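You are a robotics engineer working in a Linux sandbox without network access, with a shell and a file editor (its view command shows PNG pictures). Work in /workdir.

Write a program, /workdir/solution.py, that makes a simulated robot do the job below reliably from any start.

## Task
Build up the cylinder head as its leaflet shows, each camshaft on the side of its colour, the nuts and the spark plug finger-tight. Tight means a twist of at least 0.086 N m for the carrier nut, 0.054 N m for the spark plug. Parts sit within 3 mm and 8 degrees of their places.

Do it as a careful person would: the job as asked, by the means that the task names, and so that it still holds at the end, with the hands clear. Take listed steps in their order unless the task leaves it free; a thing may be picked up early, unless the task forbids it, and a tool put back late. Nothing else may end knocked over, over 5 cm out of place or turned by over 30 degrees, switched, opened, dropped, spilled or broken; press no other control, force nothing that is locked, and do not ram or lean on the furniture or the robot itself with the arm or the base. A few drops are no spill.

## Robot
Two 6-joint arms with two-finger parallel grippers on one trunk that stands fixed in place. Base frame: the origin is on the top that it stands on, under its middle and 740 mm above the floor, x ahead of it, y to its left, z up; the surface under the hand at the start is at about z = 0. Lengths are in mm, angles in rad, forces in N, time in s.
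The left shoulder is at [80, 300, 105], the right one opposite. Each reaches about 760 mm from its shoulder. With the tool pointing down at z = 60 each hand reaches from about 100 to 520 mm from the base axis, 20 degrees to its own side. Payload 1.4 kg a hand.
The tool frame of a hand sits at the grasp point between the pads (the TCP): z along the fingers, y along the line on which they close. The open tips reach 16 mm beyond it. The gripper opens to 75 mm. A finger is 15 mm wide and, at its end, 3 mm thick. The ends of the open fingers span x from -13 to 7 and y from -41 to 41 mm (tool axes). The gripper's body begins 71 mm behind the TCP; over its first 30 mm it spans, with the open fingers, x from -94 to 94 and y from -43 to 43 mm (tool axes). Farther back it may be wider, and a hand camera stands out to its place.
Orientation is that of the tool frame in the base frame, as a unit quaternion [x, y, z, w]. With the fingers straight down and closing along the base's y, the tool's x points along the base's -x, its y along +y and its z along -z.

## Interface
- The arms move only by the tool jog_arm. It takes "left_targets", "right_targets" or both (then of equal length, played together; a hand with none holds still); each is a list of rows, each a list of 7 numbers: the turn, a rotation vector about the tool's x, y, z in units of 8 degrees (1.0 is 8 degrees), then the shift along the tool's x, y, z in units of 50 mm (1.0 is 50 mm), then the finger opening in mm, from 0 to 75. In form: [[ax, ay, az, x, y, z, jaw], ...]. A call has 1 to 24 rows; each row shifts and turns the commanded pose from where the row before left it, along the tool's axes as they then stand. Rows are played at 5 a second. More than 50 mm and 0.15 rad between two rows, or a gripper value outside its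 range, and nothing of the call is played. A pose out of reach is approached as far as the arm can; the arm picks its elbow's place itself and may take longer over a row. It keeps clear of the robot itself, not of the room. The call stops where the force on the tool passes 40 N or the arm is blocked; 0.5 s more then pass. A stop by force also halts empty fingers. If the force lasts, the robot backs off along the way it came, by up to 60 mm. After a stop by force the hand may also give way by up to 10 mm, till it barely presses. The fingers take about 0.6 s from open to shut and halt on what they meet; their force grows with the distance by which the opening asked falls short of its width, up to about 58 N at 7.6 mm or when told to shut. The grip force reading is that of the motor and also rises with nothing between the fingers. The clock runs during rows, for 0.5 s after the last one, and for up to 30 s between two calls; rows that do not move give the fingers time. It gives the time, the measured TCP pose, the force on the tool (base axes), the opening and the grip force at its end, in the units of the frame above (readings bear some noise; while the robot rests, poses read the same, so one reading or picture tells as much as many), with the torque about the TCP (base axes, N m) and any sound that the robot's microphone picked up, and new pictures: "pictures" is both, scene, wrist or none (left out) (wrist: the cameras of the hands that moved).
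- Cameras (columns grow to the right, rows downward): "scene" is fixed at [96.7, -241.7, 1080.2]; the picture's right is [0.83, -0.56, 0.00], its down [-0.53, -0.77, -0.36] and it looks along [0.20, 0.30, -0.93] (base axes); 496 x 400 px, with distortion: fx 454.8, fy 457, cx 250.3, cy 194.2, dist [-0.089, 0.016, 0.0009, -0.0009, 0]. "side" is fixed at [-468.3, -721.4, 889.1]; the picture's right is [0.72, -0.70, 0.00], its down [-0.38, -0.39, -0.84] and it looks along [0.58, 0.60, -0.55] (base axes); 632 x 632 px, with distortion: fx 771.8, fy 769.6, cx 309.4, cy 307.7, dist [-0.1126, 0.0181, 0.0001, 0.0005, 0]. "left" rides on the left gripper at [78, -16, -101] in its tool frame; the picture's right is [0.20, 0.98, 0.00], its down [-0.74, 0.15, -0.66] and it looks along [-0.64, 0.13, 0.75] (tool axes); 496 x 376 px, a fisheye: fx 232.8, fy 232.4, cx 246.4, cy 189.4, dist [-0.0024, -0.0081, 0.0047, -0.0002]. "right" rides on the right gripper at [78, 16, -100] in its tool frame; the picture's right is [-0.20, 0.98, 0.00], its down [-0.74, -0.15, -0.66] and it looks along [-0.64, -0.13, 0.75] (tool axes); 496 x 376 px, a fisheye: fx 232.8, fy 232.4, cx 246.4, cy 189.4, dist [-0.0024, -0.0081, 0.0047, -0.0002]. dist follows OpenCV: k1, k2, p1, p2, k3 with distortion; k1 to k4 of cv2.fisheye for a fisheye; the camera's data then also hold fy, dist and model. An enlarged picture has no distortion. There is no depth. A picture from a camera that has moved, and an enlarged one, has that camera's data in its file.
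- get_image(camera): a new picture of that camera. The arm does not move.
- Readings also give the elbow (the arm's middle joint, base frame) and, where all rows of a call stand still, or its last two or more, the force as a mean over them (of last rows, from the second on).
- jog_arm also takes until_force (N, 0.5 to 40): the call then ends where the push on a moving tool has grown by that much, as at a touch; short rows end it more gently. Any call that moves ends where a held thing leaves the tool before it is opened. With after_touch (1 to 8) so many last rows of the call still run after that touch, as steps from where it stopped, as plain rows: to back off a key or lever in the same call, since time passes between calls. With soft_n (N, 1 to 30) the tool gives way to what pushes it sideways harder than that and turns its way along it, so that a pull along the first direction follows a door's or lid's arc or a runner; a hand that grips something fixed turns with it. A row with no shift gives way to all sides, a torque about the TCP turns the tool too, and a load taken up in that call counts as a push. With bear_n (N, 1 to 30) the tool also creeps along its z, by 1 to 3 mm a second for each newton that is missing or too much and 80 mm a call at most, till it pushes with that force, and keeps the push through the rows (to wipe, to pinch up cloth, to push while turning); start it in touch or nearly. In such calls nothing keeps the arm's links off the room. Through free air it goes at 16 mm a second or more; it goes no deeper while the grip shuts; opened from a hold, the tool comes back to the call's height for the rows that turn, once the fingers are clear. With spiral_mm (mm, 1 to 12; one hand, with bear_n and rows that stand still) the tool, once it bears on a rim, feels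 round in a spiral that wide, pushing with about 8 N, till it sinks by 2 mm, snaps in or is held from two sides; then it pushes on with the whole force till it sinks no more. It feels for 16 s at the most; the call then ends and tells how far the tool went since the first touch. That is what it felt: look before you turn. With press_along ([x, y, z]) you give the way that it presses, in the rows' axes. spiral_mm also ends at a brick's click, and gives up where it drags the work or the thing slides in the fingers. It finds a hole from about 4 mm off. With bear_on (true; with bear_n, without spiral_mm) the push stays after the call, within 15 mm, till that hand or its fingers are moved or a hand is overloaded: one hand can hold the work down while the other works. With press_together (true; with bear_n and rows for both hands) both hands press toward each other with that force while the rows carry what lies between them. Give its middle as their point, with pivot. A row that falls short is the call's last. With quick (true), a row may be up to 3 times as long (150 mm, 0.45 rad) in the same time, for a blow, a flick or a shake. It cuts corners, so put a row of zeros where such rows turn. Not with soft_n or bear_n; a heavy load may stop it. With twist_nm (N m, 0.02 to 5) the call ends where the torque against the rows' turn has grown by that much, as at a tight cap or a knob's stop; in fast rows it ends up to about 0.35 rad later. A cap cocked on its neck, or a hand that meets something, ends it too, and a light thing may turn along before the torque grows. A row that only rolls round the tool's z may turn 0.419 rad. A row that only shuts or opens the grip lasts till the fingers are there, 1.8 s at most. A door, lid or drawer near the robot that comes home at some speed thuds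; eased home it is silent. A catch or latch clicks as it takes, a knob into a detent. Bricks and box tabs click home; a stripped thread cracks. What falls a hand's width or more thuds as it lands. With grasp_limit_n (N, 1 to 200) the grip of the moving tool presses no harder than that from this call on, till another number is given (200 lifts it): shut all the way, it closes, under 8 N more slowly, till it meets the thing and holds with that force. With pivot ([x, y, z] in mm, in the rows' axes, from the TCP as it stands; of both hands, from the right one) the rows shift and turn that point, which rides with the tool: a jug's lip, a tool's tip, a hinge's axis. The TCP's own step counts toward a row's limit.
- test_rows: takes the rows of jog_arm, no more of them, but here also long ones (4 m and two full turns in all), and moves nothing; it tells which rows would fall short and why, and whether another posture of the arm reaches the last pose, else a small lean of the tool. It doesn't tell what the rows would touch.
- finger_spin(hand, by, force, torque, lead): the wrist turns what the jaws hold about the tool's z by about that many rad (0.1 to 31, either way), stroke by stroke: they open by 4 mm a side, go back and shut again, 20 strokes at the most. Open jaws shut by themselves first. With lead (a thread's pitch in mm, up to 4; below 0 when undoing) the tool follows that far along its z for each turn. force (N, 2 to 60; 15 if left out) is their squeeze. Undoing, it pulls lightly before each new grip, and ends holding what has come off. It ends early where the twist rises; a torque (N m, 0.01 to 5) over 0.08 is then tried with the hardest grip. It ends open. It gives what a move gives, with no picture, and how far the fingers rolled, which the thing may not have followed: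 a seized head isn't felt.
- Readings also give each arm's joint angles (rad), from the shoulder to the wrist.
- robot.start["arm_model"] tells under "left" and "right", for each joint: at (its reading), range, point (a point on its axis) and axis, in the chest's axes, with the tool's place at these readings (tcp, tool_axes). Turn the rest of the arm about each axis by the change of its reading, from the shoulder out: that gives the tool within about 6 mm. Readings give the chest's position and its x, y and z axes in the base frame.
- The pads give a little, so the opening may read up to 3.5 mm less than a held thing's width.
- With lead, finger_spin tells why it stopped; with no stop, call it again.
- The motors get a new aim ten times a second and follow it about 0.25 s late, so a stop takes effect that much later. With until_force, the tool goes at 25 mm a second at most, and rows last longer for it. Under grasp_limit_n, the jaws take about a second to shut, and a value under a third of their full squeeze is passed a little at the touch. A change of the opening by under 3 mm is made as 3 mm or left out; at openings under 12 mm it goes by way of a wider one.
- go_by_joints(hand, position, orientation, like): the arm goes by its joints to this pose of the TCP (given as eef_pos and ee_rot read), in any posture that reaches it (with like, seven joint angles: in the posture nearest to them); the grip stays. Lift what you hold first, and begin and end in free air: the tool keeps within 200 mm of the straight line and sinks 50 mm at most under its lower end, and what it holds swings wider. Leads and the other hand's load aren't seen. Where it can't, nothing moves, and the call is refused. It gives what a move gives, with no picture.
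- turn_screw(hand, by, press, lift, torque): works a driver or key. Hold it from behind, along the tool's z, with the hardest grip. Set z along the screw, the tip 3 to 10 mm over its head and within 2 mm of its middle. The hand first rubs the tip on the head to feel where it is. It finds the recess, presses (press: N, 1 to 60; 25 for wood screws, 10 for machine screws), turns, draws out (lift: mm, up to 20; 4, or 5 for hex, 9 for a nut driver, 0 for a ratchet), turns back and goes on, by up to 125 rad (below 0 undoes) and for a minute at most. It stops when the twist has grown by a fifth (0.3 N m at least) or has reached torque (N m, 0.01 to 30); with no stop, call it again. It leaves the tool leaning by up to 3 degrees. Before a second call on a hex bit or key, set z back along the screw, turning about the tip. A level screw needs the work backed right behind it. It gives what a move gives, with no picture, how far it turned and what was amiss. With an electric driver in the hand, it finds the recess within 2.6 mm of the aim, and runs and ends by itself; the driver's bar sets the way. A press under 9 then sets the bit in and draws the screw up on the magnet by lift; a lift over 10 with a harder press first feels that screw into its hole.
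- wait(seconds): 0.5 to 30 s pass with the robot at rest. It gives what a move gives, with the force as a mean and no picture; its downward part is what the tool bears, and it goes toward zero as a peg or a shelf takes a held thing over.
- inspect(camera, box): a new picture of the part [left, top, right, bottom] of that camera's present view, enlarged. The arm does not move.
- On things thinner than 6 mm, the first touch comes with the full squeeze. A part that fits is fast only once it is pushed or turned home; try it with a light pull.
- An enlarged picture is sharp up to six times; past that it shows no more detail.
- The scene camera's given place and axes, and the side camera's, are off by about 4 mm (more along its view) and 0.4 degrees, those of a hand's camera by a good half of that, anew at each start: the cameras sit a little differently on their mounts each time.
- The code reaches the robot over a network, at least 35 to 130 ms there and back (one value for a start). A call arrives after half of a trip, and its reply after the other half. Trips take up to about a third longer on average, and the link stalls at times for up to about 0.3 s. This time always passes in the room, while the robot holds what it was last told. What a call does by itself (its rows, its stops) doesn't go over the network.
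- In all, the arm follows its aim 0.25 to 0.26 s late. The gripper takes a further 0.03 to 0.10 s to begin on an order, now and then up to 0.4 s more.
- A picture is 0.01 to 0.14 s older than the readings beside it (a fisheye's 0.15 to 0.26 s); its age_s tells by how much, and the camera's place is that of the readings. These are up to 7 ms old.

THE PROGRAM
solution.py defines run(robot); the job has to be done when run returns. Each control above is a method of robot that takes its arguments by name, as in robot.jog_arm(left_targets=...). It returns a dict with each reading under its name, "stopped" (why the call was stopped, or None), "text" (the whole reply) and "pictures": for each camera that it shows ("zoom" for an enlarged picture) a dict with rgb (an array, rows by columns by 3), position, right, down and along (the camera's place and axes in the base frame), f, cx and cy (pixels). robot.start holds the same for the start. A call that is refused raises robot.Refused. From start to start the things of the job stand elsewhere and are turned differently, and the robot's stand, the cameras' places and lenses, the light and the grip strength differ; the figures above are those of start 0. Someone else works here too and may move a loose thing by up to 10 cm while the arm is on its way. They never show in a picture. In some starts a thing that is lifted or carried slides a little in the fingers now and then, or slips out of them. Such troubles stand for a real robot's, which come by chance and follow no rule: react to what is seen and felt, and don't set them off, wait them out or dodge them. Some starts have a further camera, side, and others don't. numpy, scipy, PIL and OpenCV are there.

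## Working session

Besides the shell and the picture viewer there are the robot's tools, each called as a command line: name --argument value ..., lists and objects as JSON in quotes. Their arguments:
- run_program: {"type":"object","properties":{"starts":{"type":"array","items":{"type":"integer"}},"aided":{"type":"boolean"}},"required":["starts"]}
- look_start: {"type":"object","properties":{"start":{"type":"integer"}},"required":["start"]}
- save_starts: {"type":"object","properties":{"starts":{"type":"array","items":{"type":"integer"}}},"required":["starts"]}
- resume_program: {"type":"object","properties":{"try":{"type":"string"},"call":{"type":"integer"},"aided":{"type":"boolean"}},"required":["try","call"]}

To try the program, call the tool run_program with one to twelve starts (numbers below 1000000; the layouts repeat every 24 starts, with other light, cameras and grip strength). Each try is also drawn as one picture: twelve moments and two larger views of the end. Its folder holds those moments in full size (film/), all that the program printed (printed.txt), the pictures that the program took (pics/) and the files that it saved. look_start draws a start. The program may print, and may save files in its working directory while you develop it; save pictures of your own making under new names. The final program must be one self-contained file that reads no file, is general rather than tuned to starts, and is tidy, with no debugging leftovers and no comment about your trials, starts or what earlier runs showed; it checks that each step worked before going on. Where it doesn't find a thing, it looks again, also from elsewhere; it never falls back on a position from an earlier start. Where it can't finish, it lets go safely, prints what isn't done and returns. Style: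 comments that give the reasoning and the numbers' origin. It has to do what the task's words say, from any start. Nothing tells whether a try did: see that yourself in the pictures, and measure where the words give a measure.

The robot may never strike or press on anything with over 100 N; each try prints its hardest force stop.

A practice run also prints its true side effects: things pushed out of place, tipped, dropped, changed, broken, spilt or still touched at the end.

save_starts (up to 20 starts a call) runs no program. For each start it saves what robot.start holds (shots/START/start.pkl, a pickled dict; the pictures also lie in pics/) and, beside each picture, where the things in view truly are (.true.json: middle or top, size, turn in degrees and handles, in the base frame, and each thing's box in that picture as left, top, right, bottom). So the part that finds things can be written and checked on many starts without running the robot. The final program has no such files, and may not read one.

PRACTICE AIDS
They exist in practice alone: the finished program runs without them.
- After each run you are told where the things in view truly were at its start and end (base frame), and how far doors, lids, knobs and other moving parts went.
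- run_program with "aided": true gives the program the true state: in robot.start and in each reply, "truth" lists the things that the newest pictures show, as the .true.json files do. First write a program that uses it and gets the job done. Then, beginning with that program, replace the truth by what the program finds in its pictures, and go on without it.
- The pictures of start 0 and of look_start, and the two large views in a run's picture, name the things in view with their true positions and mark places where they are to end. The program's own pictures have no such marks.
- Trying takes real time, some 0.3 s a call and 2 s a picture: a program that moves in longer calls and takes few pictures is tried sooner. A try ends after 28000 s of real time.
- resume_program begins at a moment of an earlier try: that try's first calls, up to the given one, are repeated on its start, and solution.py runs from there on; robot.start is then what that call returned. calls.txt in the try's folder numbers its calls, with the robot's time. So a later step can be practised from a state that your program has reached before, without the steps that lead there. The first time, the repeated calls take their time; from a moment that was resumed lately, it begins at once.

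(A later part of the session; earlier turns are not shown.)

```bash
cd /workdir; sed -n 268,352p src/80_job.py; cat src/40_arm.py | sed -n 1,334p
```

```text
                    self.go(tool_down((*part.middle[:2], 172), arm.azimuth(part.middle) + turn, 0.15))
                    self.register()
                self.register(part.middle, 75)
                if self.examine(part, 5, seat):
                    part.checked = True
                    log("  confirm", part.kind.name, offset(part, seat)[0], offset(part, seat)[1] / DEG)  # DEV
                    return
        self.miss(part)

    def check_hold(self, fresh=False):
        """Make sure that the part is in the fingers, and measure how; it may have slid."""
        arm = self.arm
        if arm.gap >= 4:
            support, hold, as_was = locate_held(arm)
            log("   held", support, as_was, arm.gap, to_step(shift(z=-10) @ hold @ inv(arm.hold) @ shift(z=10)) * [1, 1, 1, 57, 57, 57], true(arm.part.kind, arm.pose @ hold))  # DEV
            # The first measure, against the plain table, is the better one unless it clearly fails.
            if support > arm.part.kind.least and (fresh or support > as_was + 0.1):
                arm.hold = hold
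        if arm.gap < 4:
            raise Trouble(f"the {arm.part.kind.name} has slipped out")

    # -- handling ----------------------------------------------------------------------------
    def approach(self, part, grasp, within):
        """Bring the open fingers to just over a part."""
        arm = self.arm
        above = over(arm, part.kind, part.pose, part.pose @ grasp.pose, spare=8 * DEG)
        if above is None:
            raise Trouble(f"the {part.kind.name} is just out of reach")
        if norm(arm.error(above, TIPS)[:3]) > 10:
            arm.move(above)
        arm.settle(above, TIPS, within, 4.0, 1.5 * DEG, 2.5 * DEG, clear=True)

    def fetch(self, part, seat):
        """Take a part, unless a close look first shows that it has to be planned again."""
        station = Plan(self.world, self.arms, part, seat).taking()
        if station is None:
            # The others go first, which may clear the way. Then it is sought afresh, for it may not be what it seemed.
            stuck(part, seat, None)  # DEV
            part.tries += 3
            if part.tries > 7:
                self.world.lose(part)
            raise Trouble(f"no hand can take the {part.kind.name} where it lies")
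        arm, kind, grasp = station.arm, part.kind, station.grasp
        log(" fetch", kind.name, part.middle.round(), arm.name, "grasp", (kind.grasps + kind.last_resorts).index(grasp), station.cost, station.total)  # DEV
        if not arm.calibrated:
            return self.use(arm)
        self.use(arm)
        part.pose, arm.jaw = station.place, station.opening
        self.attempt = T = part.pose @ grasp.pose
        self.go(over(arm, kind, part.pose, T, HOVER))
        if self.world.on_head(part.middle):
            self.register()
        # The second look, from just over the part, leaves little room for the arm's errors.
        for reach, most_shift, most_turn, within in ((14, 7, 6 * DEG, 1.5), (4, 12, 35 * DEG, 1.2)):
            self.pinpoint(part, reach)
            change, T = to_step(inv(T) @ part.pose @ grasp.pose), part.pose @ grasp.pose
            if norm(change[:3]) > most_shift or norm(change[3:]) > most_turn:
                return
            self.approach(part, grasp, within)
        arm.move(shift(z=1) @ T, 6.0, 0)
        # Friction alone leaves the hand up to 6 mm high.
        if arm.error(T, TIPS)[2] > -9:
            arm.settle(T, TIPS, 1.2, 0.9, 1.5 * DEG, 2.5 * DEG, 7)
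        if arm.error(T, TIPS)[2] < -3:
            raise Trouble(f"the fingers landed on something by the {kind.name}")
        arm.grip(0)
        log("   grasp", arm.error(T, TIPS)[:3], "gap", arm.gap, arm.reply[arm.name + "_grip_force"])  # DEV
        # The pads give by up to 3.5 mm; a nut is 2 mm wider over its corners, and a lobe is not round.
        least, most = (2 * LOBE_BASE, grasp.width + 2.5) if kind is CAMSHAFT else (grasp.width, grasp.width + 0.7)
        if not least - 3.6 < arm.gap < most:
            arm.release(station.opening)
            raise Trouble(f"the fingers did not close on the {kind.name} as planned")
        # The jaws have centred the part and squared it to themselves.
        arm.load(part, from_step(to_step(inv(arm.pose) @ T) * (1, 0, 1, 0, 1, 0)) @ inv(grasp.closed.pose))
        part.sure, part.checked, part.misses, part.origin = True, False, 0, inv(arm.bias) @ arm.pose @ arm.hold
        self.world.lost = [p for p in self.world.lost if self.world.lacks(p.kind)]
        self.world.parts.remove(part)
        # What the arm falls short by as it lifts is the part's weight.
        self.rise(station.site.rise + 8 * (kind is CAMSHAFT), 0.9 if kind.long else 0)
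        log("   load", (arm.centre - arm.unloaded[0]) * 1e3)  # DEV
        self.check_hold(fresh=True)

    def gauge(self, hole):
        """A picture leaves open by 3 mm how far off the plug's end is; a touch on the rim of its hole tells."""
        arm = self.arm


# ---------------------------------------------------------------------------
# The arms. Joints, in this order: base, shoulder, elbow, wrist pitch, wrist
# side, roll. Link lengths and ranges are those of robot.start["arm_model"].
# ---------------------------------------------------------------------------
JOINT_LOW = np.array([-2.58, -1.535, 0.40, -1.535, -1.535, -2.059])
JOINT_HIGH = np.array([2.58, 2.059, 3.054, 1.535, 1.535, 2.059])
SHOULDER_OUT, UPPER_ARM, WRIST_LINK = 20.0, 264.0, 74.0
FOREARM, FOREARM_BEND = math.hypot(60, 245), math.atan2(60, 245)
TCP_FROM_WRIST = np.array([44.0, 0.0, 166.3])
# A joint rests short of its command by its friction: half widths of that dead band (rad).
DEAD_BAND = np.array([12, 24, 21, 22, 22, 16]) * 1e-3
HOLD = 0.5                                        # share of it kept at rest, to keep the gears in mesh
JOINT_MARGIN = 0.05                               # leaves room for the command to lead the joint
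STEP_NOISE = 2.0e-3                               # how exactly a joint can be stepped (rad)
# A link trails its motor by this share of the motor's lag, the base by its gears' play at most.
GIVE = np.array([0.7, 0.04, 0.04, 0.04, 0.15, 0.12])
MOST_GIVE = np.array([4, 10, 10, 10, 20, 20]) * 1e-3
SHOULDER_FLEX = 7.5e-3                            # further sag with the upper arm level (rad)


class Trouble(Exception):
    """A step did not work as planned."""


class Impasse(Exception):
    """The job cannot go on."""


def link_frames(q, base):
    """The frame after each joint, and last the tool's."""
    frames = [shift(*base) @ rot_z(q[0])]
    for step in (shift(SHOULDER_OUT) @ rot_y(q[1]), shift(z=UPPER_ARM) @ rot_y(q[2]),
                 shift(-60, 0, 245) @ rot_y(q[3]), shift(z=WRIST_LINK) @ rot_x(q[4]), rot_z(q[5]),
                 shift(*TCP_FROM_WRIST)):
        frames.append(frames[-1] @ step)
    return frames


def forward(q, base):
    return link_frames(q, base)[-1]


def inverse(T, base):
    """The joints for a tool pose, elbow up, or None where the arm is too short."""
    x, y, z = T[:3, 3] - T[:3, :3] @ TCP_FROM_WRIST - base
    turn = math.atan2(y, x)
    local = rot_z(-turn)[:3, :3] @ T[:3, :3]
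    pitch = math.atan2(local[0, 2], local[2, 2]) % (2 * math.pi)
    out = math.hypot(x, y) - SHOULDER_OUT - WRIST_LINK * math.sin(pitch)
    up = z - WRIST_LINK * math.cos(pitch)
    c = (out * out + up * up - UPPER_ARM ** 2 - FOREARM ** 2) / (2 * UPPER_ARM * FOREARM)
    if abs(c) > 1:
        return None
    bend = math.acos(c)
    shoulder = math.atan2(out, up) - math.atan2(FOREARM * math.sin(bend), UPPER_ARM + FOREARM * c)
    elbow = bend + FOREARM_BEND
    return np.array([turn, shoulder, elbow, pitch - shoulder - elbow,
                     -math.asin(np.clip(local[1, 2], -1, 1)), math.atan2(local[1, 0], local[1, 1])])


def jacobian(q, base, point):
    """Shift of a point of the tool, and the tool's turn, for each joint (base axes)."""
    frames = link_frames(q, base)
    axes = [F[:3, k] for F, k in zip(frames, (2, 1, 1, 1, 0, 2))]
    return np.array([np.r_[np.cross(a, point - F[:3, 3]), a] for F, a in zip(frames, axes)]).T


def as_row(step, jaw):
    return [*(step[3:] / (8 * DEG)).tolist(), *(step[:3] / 50).tolist(), float(jaw)]


def tool_down(point, yaw=0.0, lean=0.0):
    """A tool pose: the fingers point down and lean toward the direction yaw, away from the camera."""
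    return shift(*point) @ rot_z(yaw) @ rot_y(np.pi - lean)


class Arm:
    """One arm: what it was told, what it reads, and where its hand truly is."""

    def __init__(self, robot, name):
        self.robot, self.name = robot, name
        start = robot.start
        self.base = np.r_[start["arm_model"][name]["point"][0][:2], start["chest position"][2]].round()
        self.offsets = np.zeros(6)                # true joint angles less the read ones
        self.foot = self.base                     # where the arm truly stands
        self.bias = np.eye(4)                     # what a picture says is left over, here and now
        self.calibrated = False
        self.centre, self.width = np.zeros(6), DEAD_BAND.copy()     # command less reading, at rest
        self.way = np.zeros(6)                    # the way each joint was last driven
        self.command = None                       # as joints; aim is the same as a pose
        self.read(start)
        self.command, self.aim, self.sure = self.q, forward(self.q, self.base), False
        self.jaw = min(self.gap, 75.0)
        self.mount = inv(forward(self.q, self.base)) @ camera_pose(start["pictures"][name])
        self.part, self.hold = None, None         # what it holds, and that part's pose in the tool frame
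        self.unloaded = None                      # the dead bands as they were before it took that up

    def read(self, reply):
        angles = reply[self.name + "_joint angles"]
        side = -1 if self.name == "left" else 1
        q = np.array([side * angles[0], angles[1], angles[3], angles[4],
                      side * (angles[5] - np.pi / 2), side * angles[6]])
        # The angles are good to 0.6 mrad and the tool's place to 0.2 mm; both are made use of.
        T = forward(q, self.base)
        slopes = jacobian(q, self.base, T[:3, 3])[:3] * 0.6e-3
        q += 0.6e-3 * slopes.T @ np.linalg.solve(slopes @ slopes.T + 0.2 ** 2 * np.eye(3),
                                                 reply[self.name + "_eef_pos"] - T[:3, 3])
        if self.command is not None:
            q -= np.clip(GIVE * (self.command - q), -MOST_GIVE, MOST_GIVE)
        self.q, self.gap, self.reply = q, reply[self.name + "_finger_gap"], reply

    # -- where the hand truly is -------------------------------------------------------------
    @staticmethod
    def sagged(q):
        return q + np.array([0, SHOULDER_FLEX * math.sin(q[1]), 0, 0, 0, 0])

    def pose_at(self, q):
        return self.bias @ forward(self.sagged(q) + self.offsets, self.foot)

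    @property
    def pose(self):
        return self.pose_at(self.q)

    def joints_for(self, T, margin=JOINT_MARGIN):
        """The readings at which the tool truly has this pose, or None if it is out of reach."""
        q = inverse(inv(self.bias) @ T, self.foot)
        if q is None:
            return None
        q = 2 * q - self.sagged(q) - self.offsets
        return q if (q > JOINT_LOW + margin).all() and (q < JOINT_HIGH - margin).all() else None

    def reach(self, point):
        return math.hypot(point[0] - self.base[0], point[1] - self.base[1])

    def around(self, azimuth, reach, z):
        return np.array([self.base[0] + reach * math.cos(azimuth), self.base[1] + reach * math.sin(azimuth), z])

    def azimuth(self, point):
        return math.atan2(point[1] - self.base[1], point[0] - self.base[0])

    # -- commands ----------------------------------------------------------------------------
    def anchor(self):
        """Make the command exactly known again. The hand must be in free air."""
        q = np.clip(self.q + self.centre, JOINT_LOW + 0.02, JOINT_HIGH - 0.02)
        T = forward(q, self.base)
        try:
            reply = self.robot.go_by_joints(hand=self.name, position=T[:3, 3].round(1).tolist(),
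                                            orientation=Rotation.from_matrix(T[:3, :3]).as_quat().tolist(),
                                            like=list(self.reply[self.name + "_joint angles"]))
        except self.robot.Refused:
            return
        self.command, self.aim, self.sure = q, T, not reply["stopped"]
        self.read(reply)

    def rows(self, commands, jaws):
        """The rows for some joint commands, a long one split, and the commanded pose they end at."""
        rows, here, before = [], self.aim, self.command
        for q, jaw in zip(commands, jaws):
            whole = to_step(inv(here) @ forward(q, self.base))
            n = int(max(norm(whole[:3]) / 45, norm(whole[3:]) / 0.14)) + 1
            for k in range(1, n + 1):
                step = to_step(inv(here) @ forward(before + (q - before) * k / n, self.base))
                # The robot rounds each row to 0.1 mm; so must this account, or it would drift.
                step = np.r_[step[:3].round(1), step[3:].round(4)]
                rows.append(as_row(step, jaw))
                here = here @ from_step(step)
            before = q
        return rows, here

    def allowed(self, path):
        """Whether the robot, which keeps clear of itself, would let the arm pass through these joints."""
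        marks = path[::-(len(path) // 24 + 1)][::-1]
        poses = [self.aim] + [forward(q + self.centre, self.base) for q in marks]
        rows = [as_row(to_step(inv(A) @ B), self.jaw) for A, B in zip(poses, poses[1:])]
        return "every row" in self.robot.test_rows(**{self.name + "_targets": rows})["text"]

    def play(self, commands, jaws=None):
        """Play joint commands, a row each."""
        commands = [np.clip(q, JOINT_LOW + 0.004, JOINT_HIGH - 0.004) for q in commands]
        jaws = jaws or [self.jaw] * len(commands)
        rows, self.aim = self.rows(commands, jaws)
        self.command, self.jaw = commands[-1], jaws[-1]
        for k in range(0, len(rows), 24):
            try:
                reply = self.robot.jog_arm(**{self.name + "_targets": rows[k:k + 24]})
            except self.robot.Refused as refusal:
                reply = {**self.reply, "stopped": str(refusal)}
            self.read(reply)
            if reply["stopped"] or "out of reach" in reply["text"]:
                self.lose_count(reply)
                if reply["stopped"] or k + 24 < len(rows):
                    raise Trouble(f"the {self.name} arm was stopped: {reply['stopped'] or 'out of reach'}")

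    def lose_count(self, reply):
        """After a stop or a row that fell short, the command is only known to be near the reading."""
        self.command, self.sure = None, False
        self.read(reply)
        self.command = self.q + (0 if reply["stopped"] else self.centre + HOLD * self.way * self.width)
        self.aim = forward(self.command, self.base)

    def leading(self, path):
        """Commands that lead each joint along a path by its dead band, and the last ways driven."""
        commands, driven, before = [], np.zeros(6), self.q
        for q in path:
            moves = np.abs(q - before) > 7e-4
            driven = np.where(moves, np.sign(q - before), driven)
            before = np.where(moves, q, before)
            commands.append(q + self.centre + np.where(driven, driven, HOLD * self.way) * self.width)
        return commands, driven

    def follow(self, path, learn=0.4, jaw=None):
        """Move through joint angles, a row each, the jaws first.

        In free air the share learn of what each joint falls short by is put down to its dead band.
        """
        before, waiting = self.q, []
        if jaw is not None:
            self.jaw, waiting = jaw, [self.command] * 2
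        commands, driven = self.leading(path)
        self.way = np.where(driven, driven, self.way)
        # Three more rows let the arm arrive; then the lead is eased, or the joints would creep on.
        self.play(waiting + commands + commands[-1:] * 2 + [path[-1] + self.centre + HOLD * self.way * self.width])
        if learn and self.sure:
            moved = np.abs(self.q - before) > 1.5e-3
            # A joint that stuck needs a little more than it was given.
            short = np.where(moved, np.clip(path[-1] - self.q, -0.03, 0.03),
                             driven * np.clip(0.5 * np.abs(path[-1] - self.q), 2.5e-3, 7e-3)) * (driven != 0)
            self.centre += np.where(moved, learn, 0.7) * short
            self.width = np.clip(self.width + 0.4 * (1 - learn) * driven * short, 0.6 * DEAD_BAND, 1.6 * DEAD_BAND)

    def line(self, goal, step=12.0):
        """Joint readings along a straight line to a true pose, easing out; None if out of reach."""
        start = self.pose
        whole = to_step(inv(start) @ goal)
        n = int(max(norm(whole[:3]) / step, norm(whole[3:]) / (step / 150))) + 1
        shares = [k / n for k in range(1, n)] + ([1 - 0.3 / n] if n > 1 else []) + [1]
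        path = [self.joints_for(start @ from_step(whole * share), 0.02) for share in shares]
        return None if any(q is None for q in path) else path

    def move(self, goal, step=12.0, learn=0.4):
        path = self.line(goal, step)
        if path is None:
            raise Trouble(f"the {self.name} arm cannot reach along a line")
        self.follow(path, learn)

    def heave(self, by):
        """Raise or lower the hand by the shoulder alone.

        The top of the head is level with the shoulder, so there this goes straight up and down,
        however far the joint is off; a move of all joints strays by 2 mm or so.
        """
        angle = by / (self.reach(self.pose[:3, 3]) - SHOULDER_OUT)
        self.follow([self.q - (0, a, 0, 0, 0, 0) for a in np.linspace(0, angle, int(abs(by) / 5) + 2)[1:]], 0)

    def error(self, goal, point):
        """What a point of the tool (tool frame) and the tool's turn lack of a pose, in base axes."""
        now = self.pose
        return np.r_[apply(goal, point) - apply(now, point), to_step(goal @ inv(now))[3:]]

    def correction(self, goal, point, limits):
        """The joint step that best makes up an error.

        Each joint that is moved lands a little off, so only those are moved that are worth it:
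        in the end just the wrist, whose levers are short.
        """
        lack = self.error(goal, point) / limits
        slopes = jacobian(self.q + self.offsets, self.foot, apply(inv(self.bias) @ self.pose, point)) / limits[:, None]
        best = np.inf, None
        for count in range(1, 7):
            for joints in map(list, itertools.combinations(range(6), count)):
                step = np.zeros(6)
                step[joints] = np.linalg.lstsq(slopes[:, joints], lack, rcond=None)[0]
                cost = norm(lack - slopes @ step) ** 2 + ((STEP_NOISE * slopes[:, joints]) ** 2).sum()
                if cost < best[0] and (np.abs(self.q + step - (JOINT_LOW + JOINT_HIGH) / 2)
                                       < (JOINT_HIGH - JOINT_LOW) / 2 - 0.02).all():
                    best = cost, step
        if best[1] is None:
            raise Trouble(f"the {self.name} arm is at a joint's limit")
        return best[1]

    def settle(self, goal, point, sideways, height, tilt=1.0 * DEG, turn=1.5 * DEG, tries=8, clear=False):
        """Bring a point of the tool to where a pose has it. Tells whether that came within the limits."""
        limits = np.array([sideways, sideways, height, tilt, tilt, turn])
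        learnt = self.centre.copy(), self.width.copy()
        for _ in range(tries):
            lack = self.error(goal, point) / limits
            if max(norm(lack[:2]), abs(lack[2]), norm(lack[3:5]), abs(lack[5])) <= 1:
                return True
            self.follow([self.q + self.correction(goal, point, limits)])
        if not clear:         # something may be in the way, and its push is not to be taken for friction
            self.centre, self.width = learnt
        return False

    def grip(self, opening):
        self.play([self.command] * 2, [opening] * 2)

    def load(self, part, hold):
        self.part, self.hold, self.unloaded = part, hold, (self.centre.copy(), self.width.copy())

    def unload(self):
        """The arm no longer bears the part, whose weight it had learnt to make up for."""
        self.part, (self.centre, self.width) = None, self.unloaded

    def release(self, opening):
        """Open the jaws, but first command the middle of every dead band, so that the arm does not spring."""
        self.play([self.q + self.centre] * 4, [self.jaw] * 2 + [opening] * 2)

    # -- the camera --------------------------------------------------------------------------
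    @property
    def camera(self):
        return self.pose @ self.mount

    def look(self, point, radius):
        """An enlarged view of a ball round a point."""
        picture = enlarge(self.robot, self.name, self.camera, point, radius)
        if picture is None:
            raise Trouble(f"the {self.name} hand's camera does not face what it is to look at")
        return View(picture, self.camera, self.screens())

    def limbs(self):
        """The whole arm, as it stands in a fixed camera's way."""
        s = Shape(10.0)
        joints = [F[:3, 3] for F in link_frames(self.q, self.base)]
        for a, b in zip(joints[1:], joints[2:]):
            if norm(b - a) > 1:
                s.prism(shift(*a) @ turn_onto(EZ, unit(b - a)), 42, -30, norm(b - a) + 30)
        return s, np.eye(4)

    def screens(self):
        """The hand, and what it holds."""
        held = [(self.part.shape, self.pose @ self.hold)] if self.part else []
        return [(hand_shape(round(self.gap)), self.pose)] + held
```

```bash
cd /workdir; cat src/60_survey.py src/65_world.py
```

```text
# ---------------------------------------------------------------------------
# Finding things.
# ---------------------------------------------------------------------------
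HEAD = head_shape()
# The head is bolted to its bench, so the bench's fittings are given in the head's frame: its
# top, the mat of the gearbox kit beside it, and the foot of that kit's leaflet.
BENCH_LOW, BENCH_HIGH = np.array([-400, -460]), np.array([330, 315])
MAT = (-158, -900), (128, -313)
OTHER_LEAFLET = shift(201, -640), 265


def leaflet_shape(half_width):
    """An A3 card that leans back by 30 degrees on its prop. Origin under the middle of its lower edge."""
    s = Shape(8.0)
    s.line(*[(x, y, z) for x, y, z in ((0, -210, 2), (0, 210, 2), (148.5, 210, 259), (148.5, -210, 259), (0, -210, 2))])
    s.solids.append(Solid([(x, y, z) for y in (-half_width, half_width) for x, z in ((0, 0), (156, 270), (165, 0))]))
    return s


class Bench:
    """The free part of the bench top, and what stands round it."""

    def __init__(self, head, leaflet):
        self.head = head
        # A leaflet that was not made out is taken to fill all the room that there is for it.
        self.leaflets = [(leaflet, 216) if leaflet is not None else (head @ shift(195, 22), 280),
                         (head @ OTHER_LEAFLET[0], OTHER_LEAFLET[1])]
        mat = Shape(10.0)
        for inset, top in ((0, 13), (14, 36), (100, 55)):     # the mat's rim, and the parts laid out on it
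            mat.box((*np.add(MAT[0], inset), 0), (*np.subtract(MAT[1], inset), top))
        mat.box((-60, -640, 0), (60, -480, 200))  # the gearbox shaft that stands on it
        self.fittings = [(mat, head)] + [(leaflet_shape(half), T) for T, half in self.leaflets]
        self.blocks = [Solid(apply(T, solid.corners)) for shape, T in self.fittings for solid in shape.solids]

    def free(self, points, margin=0.0):
        """Whether points are over the free bench top or the head's plate, at least margin inside."""
        xy = apply(inv(self.head), points)[..., :2]
        free = np.minimum(xy - BENCH_LOW, BENCH_HIGH - xy).min(axis=-1) > margin
        taken = [(self.head, *MAT), (self.head, (-68, -60), (68, 60))]
        for T, low, high in taken + [(T, (4, -half + 10), (165, half - 10)) for T, half in self.leaflets]:
            xy = apply(inv(T), points)[..., :2]
            free &= np.maximum(low - xy, xy - high).max(axis=-1) > margin
        return free


class FixedCamera:
    def __init__(self, robot, name):
        self.robot, self.name = robot, name
        self.camera = camera_pose(robot.start["pictures"][name])

    def look(self, point, radius):
        picture = enlarge(self.robot, self.name, self.camera, point, radius)
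        return picture and View(picture, self.camera)


def grid(xs, ys, z=0.0):
    return np.stack([*np.meshgrid(xs, ys, indexing="ij"), np.full((len(xs), len(ys)), z)], axis=-1)


def blueness(rgb):
    """From -1 for pure red to 1 for pure blue; the 30 quiets the grain in the dark."""
    rgb = np.asarray(rgb, float)
    return (rgb[..., 2] - rgb[..., 0]) / (rgb[..., 2] + rgb[..., 0] + 30)


def redness(rgb):
    """Red against green, for the wood has nearly as little blue in it as red paint has."""
    rgb = np.asarray(rgb, float)
    return (rgb[..., 0] - rgb[..., 1]) / (rgb[..., 0] + rgb[..., 1] + 30)


def yellowness(rgb):
    rgb = np.asarray(rgb, float)
    return (rgb[..., 1] - rgb[..., 2]) / (rgb[..., 1] + rgb[..., 2] + 30)


# Where a part is coloured, and for each colour its measure and the least that this has to be.
PAINT = {CAMSHAFT: ([(x, y, z) for y, radius in ((-3, 5), (3, 5), (73, 19)) for x, z in polygon(radius, 12)],
                    (("blue", blueness, 0.12), ("red", redness, 0.22))),
         DOWEL: ([(x, y, z) for z in (6, 12, 18) for x, y in polygon(2.5, 6)], (("brass", yellowness, 0.2),))}


def colour_of(view, kind, T):
    """The colour that a part has in a view, if it is one that its kind comes in."""
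    marks, colours = PAINT[kind]
    marks = apply(T, marks)
    marks = marks[view.inside(view.project(marks))]
    for colour, measure, least in colours:
        if len(marks): log("  paint", kind.name, T[:3, 3].round(), colour, np.percentile(view.colours(marks, measure), 60))  # DEV
        if len(marks) and (view.colours(marks, measure) > least).mean() > 0.4:
            return colour
    return None


def blue_places(eye):
    """Where within the arms' reach a camera sees something like the head's blue base plate."""
    picture = eye.robot.get_image(camera=eye.name)["pictures"][eye.name]
    points = grid(np.arange(100, 701, 5), np.arange(-750, 751, 5), PLATE_TOP)
    pixels = raw_pixels(picture, apply(inv(eye.camera), points)).astype(np.float32)
    blue = np.clip(blueness(cv2.remap(picture["rgb"], pixels, None, cv2.INTER_LINEAR)) - 0.15, 0, 0.15)
    # Only the plate's border shows: between squares of about 195 and 115 mm.
    score = cv2.boxFilter(blue, -1, (39, 39), normalize=False) - cv2.boxFilter(blue, -1, (23, 23), normalize=False)
    middle = np.array(score.shape) // 2
    return [points[tuple(middle + offset[::-1])]
            for value, offset in peaks(cv2.GaussianBlur(score, (0, 0), 3).astype(np.float32), 3, 20) if value > 1]


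def label_balance(view, head):
    """Above 0 where the label on the head's +x side is the bluer one."""
    return sum(a * view.colours(apply(head, grid(a * np.arange(61, 70, 2), np.arange(-22, 23, 4), DECK_TOP)),
                                blueness).mean() for a in SIGNS)


def spot_head(eye):
    """The head's pose as one camera sees it, or None."""
    for place in blue_places(eye):
        view = eye.look(place + (0, 0, 50), 190)
        if view is None:
            continue
        guesses = [shift(*place[:2]) @ rot_z(a * DEG) for a in range(-88, 92, 4)]
        support, head = search(view, HEAD, guesses, 70,
                               lambda T: doubt(T, [15, 15, 0.1, 0.002, 0.002, 0.06]), HEAD_MIDDLE)[0]
        log("head", eye.name, support, head[:2, 3], heading(head) / DEG, label_balance(view, head))  # DEV
        if support > 0.45:
            return head if label_balance(view, head) > 0 else head @ rot_z(np.pi)
    return None


def spot_leaflet(eye, head):
    """The pose of the head's leaflet, which stands somewhere behind it, or None."""
    view = eye.look(apply(head, (275, 30, 130)), 330)
    if view is None:
        return None
    guesses = [head @ shift(205, y) @ rot_z(a * DEG) for y in (0, 80) for a in range(-6, 7, 3)]
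    _, T = search(view, leaflet_shape(200), guesses, 70,
                  lambda T: doubt(T, [15, 15, 0.1, 0.002, 0.002, 0.05]), (70, 0, 130))[0]
    show(view, [(leaflet_shape(200), T)], "leaflet")  # DEV
    log("leaflet", view.support(leaflet_shape(200), T, 2.0), (inv(head) @ T)[:3, 3], heading(T) / DEG)  # DEV
    return T if view.support(leaflet_shape(200), T, 2.0)[0] > 0.5 else None


def tiles(eye, points, radius):
    """Middles of as few enlarged pictures of this radius as show all of some points that are in view."""
    lens = eye.robot.start["pictures"][eye.name]
    points = points[in_sight(eye.robot, eye.name, eye.camera, points, 4)]
    local = apply(inv(eye.camera), points)
    pixels = raw_pixels(lens, local)
    # The pictures overlap, so that a thing on a border is whole in one of them.
    spans = 0.85 * radius * lens["f"] / norm(local)
    covers = np.abs(pixels[:, None] - pixels).max(axis=2, initial=0) < spans[:, None]
    left, middles = np.ones(len(points), bool), []
    while left.any():
        # Points that few pictures can show count for more, or they would be left for pictures of their own.
        best = np.argmax(covers[:, left] @ (1.0 / covers[:, left].sum(axis=0)) ** 2)
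        middles.append(points[best])
        left &= ~covers[best]
    return middles


def lying_doubt(T, kind, sideways, height, tilt, turn):
    """Covariance of a part that lies somewhere, turning about its middle."""
    return doubt(T, [sideways, sideways, height, tilt, tilt, turn], shift(*apply(T, kind.middle)))


def likely_poses(view, kind, rests):
    """Poses at which a part, lying in one of some ways, fits a masked view best, the best first."""
    found = []
    # Within about 5 degrees of a line of sight a thing looks the same, so a template is slid no farther.
    cells = np.ceil(view.size / view.f / (0.3 if kind.long else 0.18)).astype(int)
    span = view.size / cells
    for cell in itertools.product(*map(range, cells)):
        pixel = (np.array(cell) + 0.5) * span
        (x0, y0), (x1, y1) = (pixel - span / 2).astype(int), (pixel + span / 2).astype(int)
        if view.mask[y0:y1, x0:x1].mean() < 0.03:
            continue
        scale = view.scale(view.on_plane(pixel, rests[0][0][2, 3]))
        spread = int(np.clip(round(scale * (3.0 if kind.long else 0.8)), 1, 3))
        guesses = []
        for T, period in rests:
            headings = np.linspace(0, period, 1 + int(period * kind.radius * scale / (3 * spread)), endpoint=False)
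            place = shift(*view.on_plane(pixel, apply(T, kind.middle)[2])[:2])
            guesses += [place @ rot_z(a) @ T for a in headings]
        scores = np.array([view.slide(kind.outline, T, int(span.max() / 2) + 2, spread) for T in guesses])
        for value, offset in peaks(scores.max(axis=0), 4, int(6 * scale) + 1):
            x, y = offset + scores.shape[1] // 2
            T = guesses[np.argmax(scores[:, y, x])]
            middle = apply(T, kind.middle)
            if value > 0.15:
                found.append((value, shift(*(view.on_plane(pixel + offset, middle[2]) - middle)) @ T))
    return [T for _, T in sorted(found, key=lambda f: -f[0])]


def sweep(view, kind, guesses, bench, fallen):
    """The parts of a kind that a view shows at or near some poses. A fallen one may lean on something."""
    eye, parts, tried = view.camera[:3, 3], [], []
    for T in guesses:
        middle = apply(T, kind.middle)
        nearer, on_table = (eye - middle) * PLATE_TOP / (eye - middle)[2], middle[2] < DECK_TOP
        if (on_table and not kind.long and kind is not PLUG
                and np.abs(apply(inv(bench.head), middle + nearer)[:2]).max() < PLATE_HALF):
            T, middle = shift(*nearer) @ T, middle + nearer         # it stands on the head's plate
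        if len(tried) > 2 * kind.count + 3:
            break
        # What is made of the edges of a larger thing lies behind or inside that thing.
        if (any(norm(middle - other) < 6 for other in tried)
                or on_table and not (bench.free(middle) and (kind.long or view.unhidden(middle[None])[0]))):
            continue
        tried.append(middle)
        loose = (6.0, 0.08) if kind is CAMSHAFT or fallen else (0.1, 0.002)
        T = fit(view, kind.outline, T, lying_doubt(T, kind, 4, *loose, 0.15),
                (5, 4, 3, 2, 1.5, 1) if kind.long else (1.5, 1, 0.7))
        support, count = view.support(kind.outline, T, 0.6)
        share = count / len(kind.outline.edges(apply(inv(T), eye))[0])
        if support > kind.least and share > 0.55:
            parts.append(Part(kind, T, support * share, colour_of(view, kind, T) if kind in PAINT else None, fallen))
    return [part for part in parts if part.colour or kind not in PAINT]


class World:
    """What is known of the bench: the head, and the parts, loose or seated."""

    def __init__(self, bench, arms):
        self.bench, self.head, self.parts = bench, bench.head, []
        self.trunk = Shape(8.0)                   # the arms' feet, and the mast, which leans back
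        self.trunk.prism(np.eye(4), 56, 0, 60)
        self.trunk.prism(rot_y(-11 * DEG), 40, 0, 500)
        for arm in arms:
            self.trunk.prism(shift(*arm.base[:2]), 44, 0, 150)
        # Places where a part may lie, and how likely each is to hold one that has not been seen.
        places = grid(np.arange(-300, 321, 20), np.arange(-360, 321, 20), PLATE_TOP + 1).reshape(-1, 3)
        places = apply(self.head, places[HEAD.distance(places) > 0.5])
        places = places[bench.free(places, -8) & (self.trunk.distance(places) > 5) & (places[:, 0] > 20)]
        top = apply(self.head, grid(np.arange(-60, 61, 20), np.arange(-60, 61, 20), STUD_TOP + 7)).reshape(-1, 3)
        self.places, self.chances = np.vstack([places, top]), np.r_[np.ones(len(places)), np.zeros(len(top))]
        self.lost = []                            # parts that were struck off, of kinds that are still lacking
        self.faint, self.surveys = [], 0          # finds not yet believed, and the surveys since all was known
        self.failures = []                        # poses of a tool at which a step went wrong

    def space(self, without=None):
        things = [Thing(HEAD, self.head), Thing(self.trunk, np.eye(4))] + [p for p in self.parts if p is not without]
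        return Space(things, self.bench.blocks)

    def screens(self, without=None):
        fixed = self.bench.fittings + [(self.trunk, np.eye(4)), (HEAD, self.head)]
        return fixed + [(p.shape, p.pose) for p in self.parts if p is not without]

    def landmark(self, kinds):
        """The shape that tells where the head is, with its seated parts of some kinds, and what may hide it."""
        shape, screens = HEAD, self.bench.fittings + [(self.trunk, np.eye(4))]
        for part in self.parts:
            if part.seated and part.kind in kinds:
                shape = shape.joined(part.kind.outline, inv(self.head) @ part.pose)
            else:
                screens.append((part.shape, part.pose))
        return shape, screens

    def loose(self, kind, colour=None):
        return [p for p in self.parts if p.kind is kind and colour in (None, p.colour) and not p.seated]

    def lacks(self, kind, colour=None):
        known = [p.colour for p in self.parts if p.kind is kind]
        return len(known) < kind.count and not (kind is CAMSHAFT and colour in known)

    def on_head(self, points):
        local = apply(inv(self.head), points)
        return (np.abs(local[..., :2]).max(axis=-1) < PLATE_HALF) & (local[..., 2] > DECK_TOP)

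    def lose(self, part):
        """Strike off a part that is not where it was thought. Pushed or dropped, it has seldom gone far."""
        # The plug is only found by its stand, which may have been moved with it.
        self.parts = [p for p in self.parts if p is not part and not (part.kind is PLUG and p.kind is STAND)]
        # One that was only ever seen faintly may not have been there at all; then the search goes on as before.
        if part.sure and not self.lost:
            self.chances = 0.05 * (self.places[:, 2] < DECK_TOP)
        near = np.exp(-0.5 * (norm(self.places[:, :2] - part.middle[:2]) / 90) ** 2) * (1.0 if part.sure else 0.1)
        near *= self.places[:, 2] < part.middle[2] + DECK_TOP
        # A place where it was sought in vain before counts for less each time.
        self.chances = np.maximum(self.chances, near * 0.5 ** sum(norm(p.middle - part.middle) < 40 for p in self.lost))
        self.lost.append(part)

    def fits_in(self, part):
        """Whether a part that was just seen stands clear of all that is known, and so is not one of them."""
        return all((other.seated or other.shape.distance(apply(inv(other.pose), part.middle[None]))[0] > 3)
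                   and (other.kind is not part.kind or norm(other.middle - part.middle) > 14) for other in self.parts)

    def believes(self, part):
        """A faint find counts only after a search for a better one, and the later where one has misled before."""
        mistakes = sum(not p.sure and norm(p.middle - part.middle) < 15 for p in self.lost)
        return part.sure or part.merit > part.kind.least + SURE_MERIT * (1 + mistakes - self.surveys / 4)

    def guesses(self, view, masked, kind):
        """Lists of poses at which to try for a part in a view, given its masked copies."""
        lost = [p for p in self.lost if p.kind is kind]
        high = any(p.middle[2] > DECK_TOP for p in lost)      # it may have fallen onto the head
        if high:
            yield [lost[0].pose] + [self.head @ seat for other, _, seat in STEPS if other is kind]
        if kind is PLUG:
            # From above it is just some rings; but it can only stand in one of the stand's bosses.
            # A stand that is partly hidden may have been placed a boss too far.
            yield [stand.pose @ shift(x, 0, 11) for stand in self.loose(STAND) for x in (0, -38, 38, -76, 76)]
            return
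        if kind is CAMSHAFT:
            yield [rack.pose @ slot for rack in self.loose(RACK) for slot in RACK_SLOTS]
        rests = kind.rests + kind.falls * bool(lost)
        yield likely_poses(masked[int(kind.long)], kind, rests)
        if kind.long and high:
            yield likely_poses(view.masked(2, self.on_head, WALL_TOP + 12), kind,
                               [(shift(z=WALL_TOP - 8) @ T, period) for T, period in rests])

    def survey(self, views):
        """Add the missing parts that some views show. Large things come first, for they hide small ones."""
        own = [view.screens for view in views]
        masked, faint = {}, []
        for view, screens in zip(views, own):
            view.screens = screens + self.screens()
            masked[view] = [view.masked(shrink, lambda points: self.bench.free(points, -30)) for shrink in (1, 2)]
            seen = view.inside(view.project(self.places), 20) & view.unhidden(self.places)
            # At under 1.5 pixels to the millimetre, small parts are more and more often overlooked.
            self.chances[seen] *= np.interp(view.scale(self.places[seen]), (0.5, 1.5), (0.9, 0.15))
        queue = list(KINDS)
        while queue := list(filter(self.lacks, queue)):
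            kind = queue.pop(0)
            found = [p for p in self.faint if p.kind is kind]
            fallen = kind.long and any(p.kind is kind for p in self.lost)
            for view, screens in zip(views, own):
                view.screens = screens + self.screens()
                for guesses in self.guesses(view, masked[view], kind):
                    found += sweep(view, kind, guesses, self.bench, fallen)
            for part in sorted(found, key=lambda p: -p.merit):
                if self.lacks(kind, part.colour) and self.fits_in(part):
                    (self.parts if self.believes(part) else faint).append(part)
                    log(" found" if self.believes(part) else " faint", kind.name, part.colour or "", part.middle.round(), part.merit)  # DEV
                elif self.fits_in(part): log(" spare", kind.name, part.colour or "", part.middle.round(), part.merit)  # DEV
            self.rest_camshafts()
            if kind is RACK and self.loose(RACK):     # it tells where else to try for the camshafts
                queue.insert(0, CAMSHAFT)
        self.faint = [p for p in faint if self.lacks(p.kind) and self.fits_in(p)]
        self.surveys = (self.surveys + 1) * any(map(self.lacks, KINDS))

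    def rest_camshafts(self):
        """From afar a camshaft's height hardly shows; one that seems to lie in the rest's V-blocks does."""
        for part, rack, slot in itertools.product(self.loose(CAMSHAFT), self.loose(RACK), RACK_SLOTS):
            T = rack.pose @ slot
            if not part.tries and norm((T - part.pose)[:2, 3]) < 25 and T[:3, 1] @ part.pose[:3, 1] > 0.97:
                part.pose = T

    def discount(self, places):
        """Places that were tried for count for less, even if they were not seen, so that the search moves on."""
        self.chances[norm(self.places[:, None] - places).min(axis=1) < 1] *= 0.6

    def likeliest(self):
        """The places round the one where a missing part most likely lies, and their chances."""
        near = norm(self.places[:, None] - self.places) < 95
        chosen = near[np.argmax(near @ self.chances)]
        return self.places[chosen], self.chances[chosen]
```

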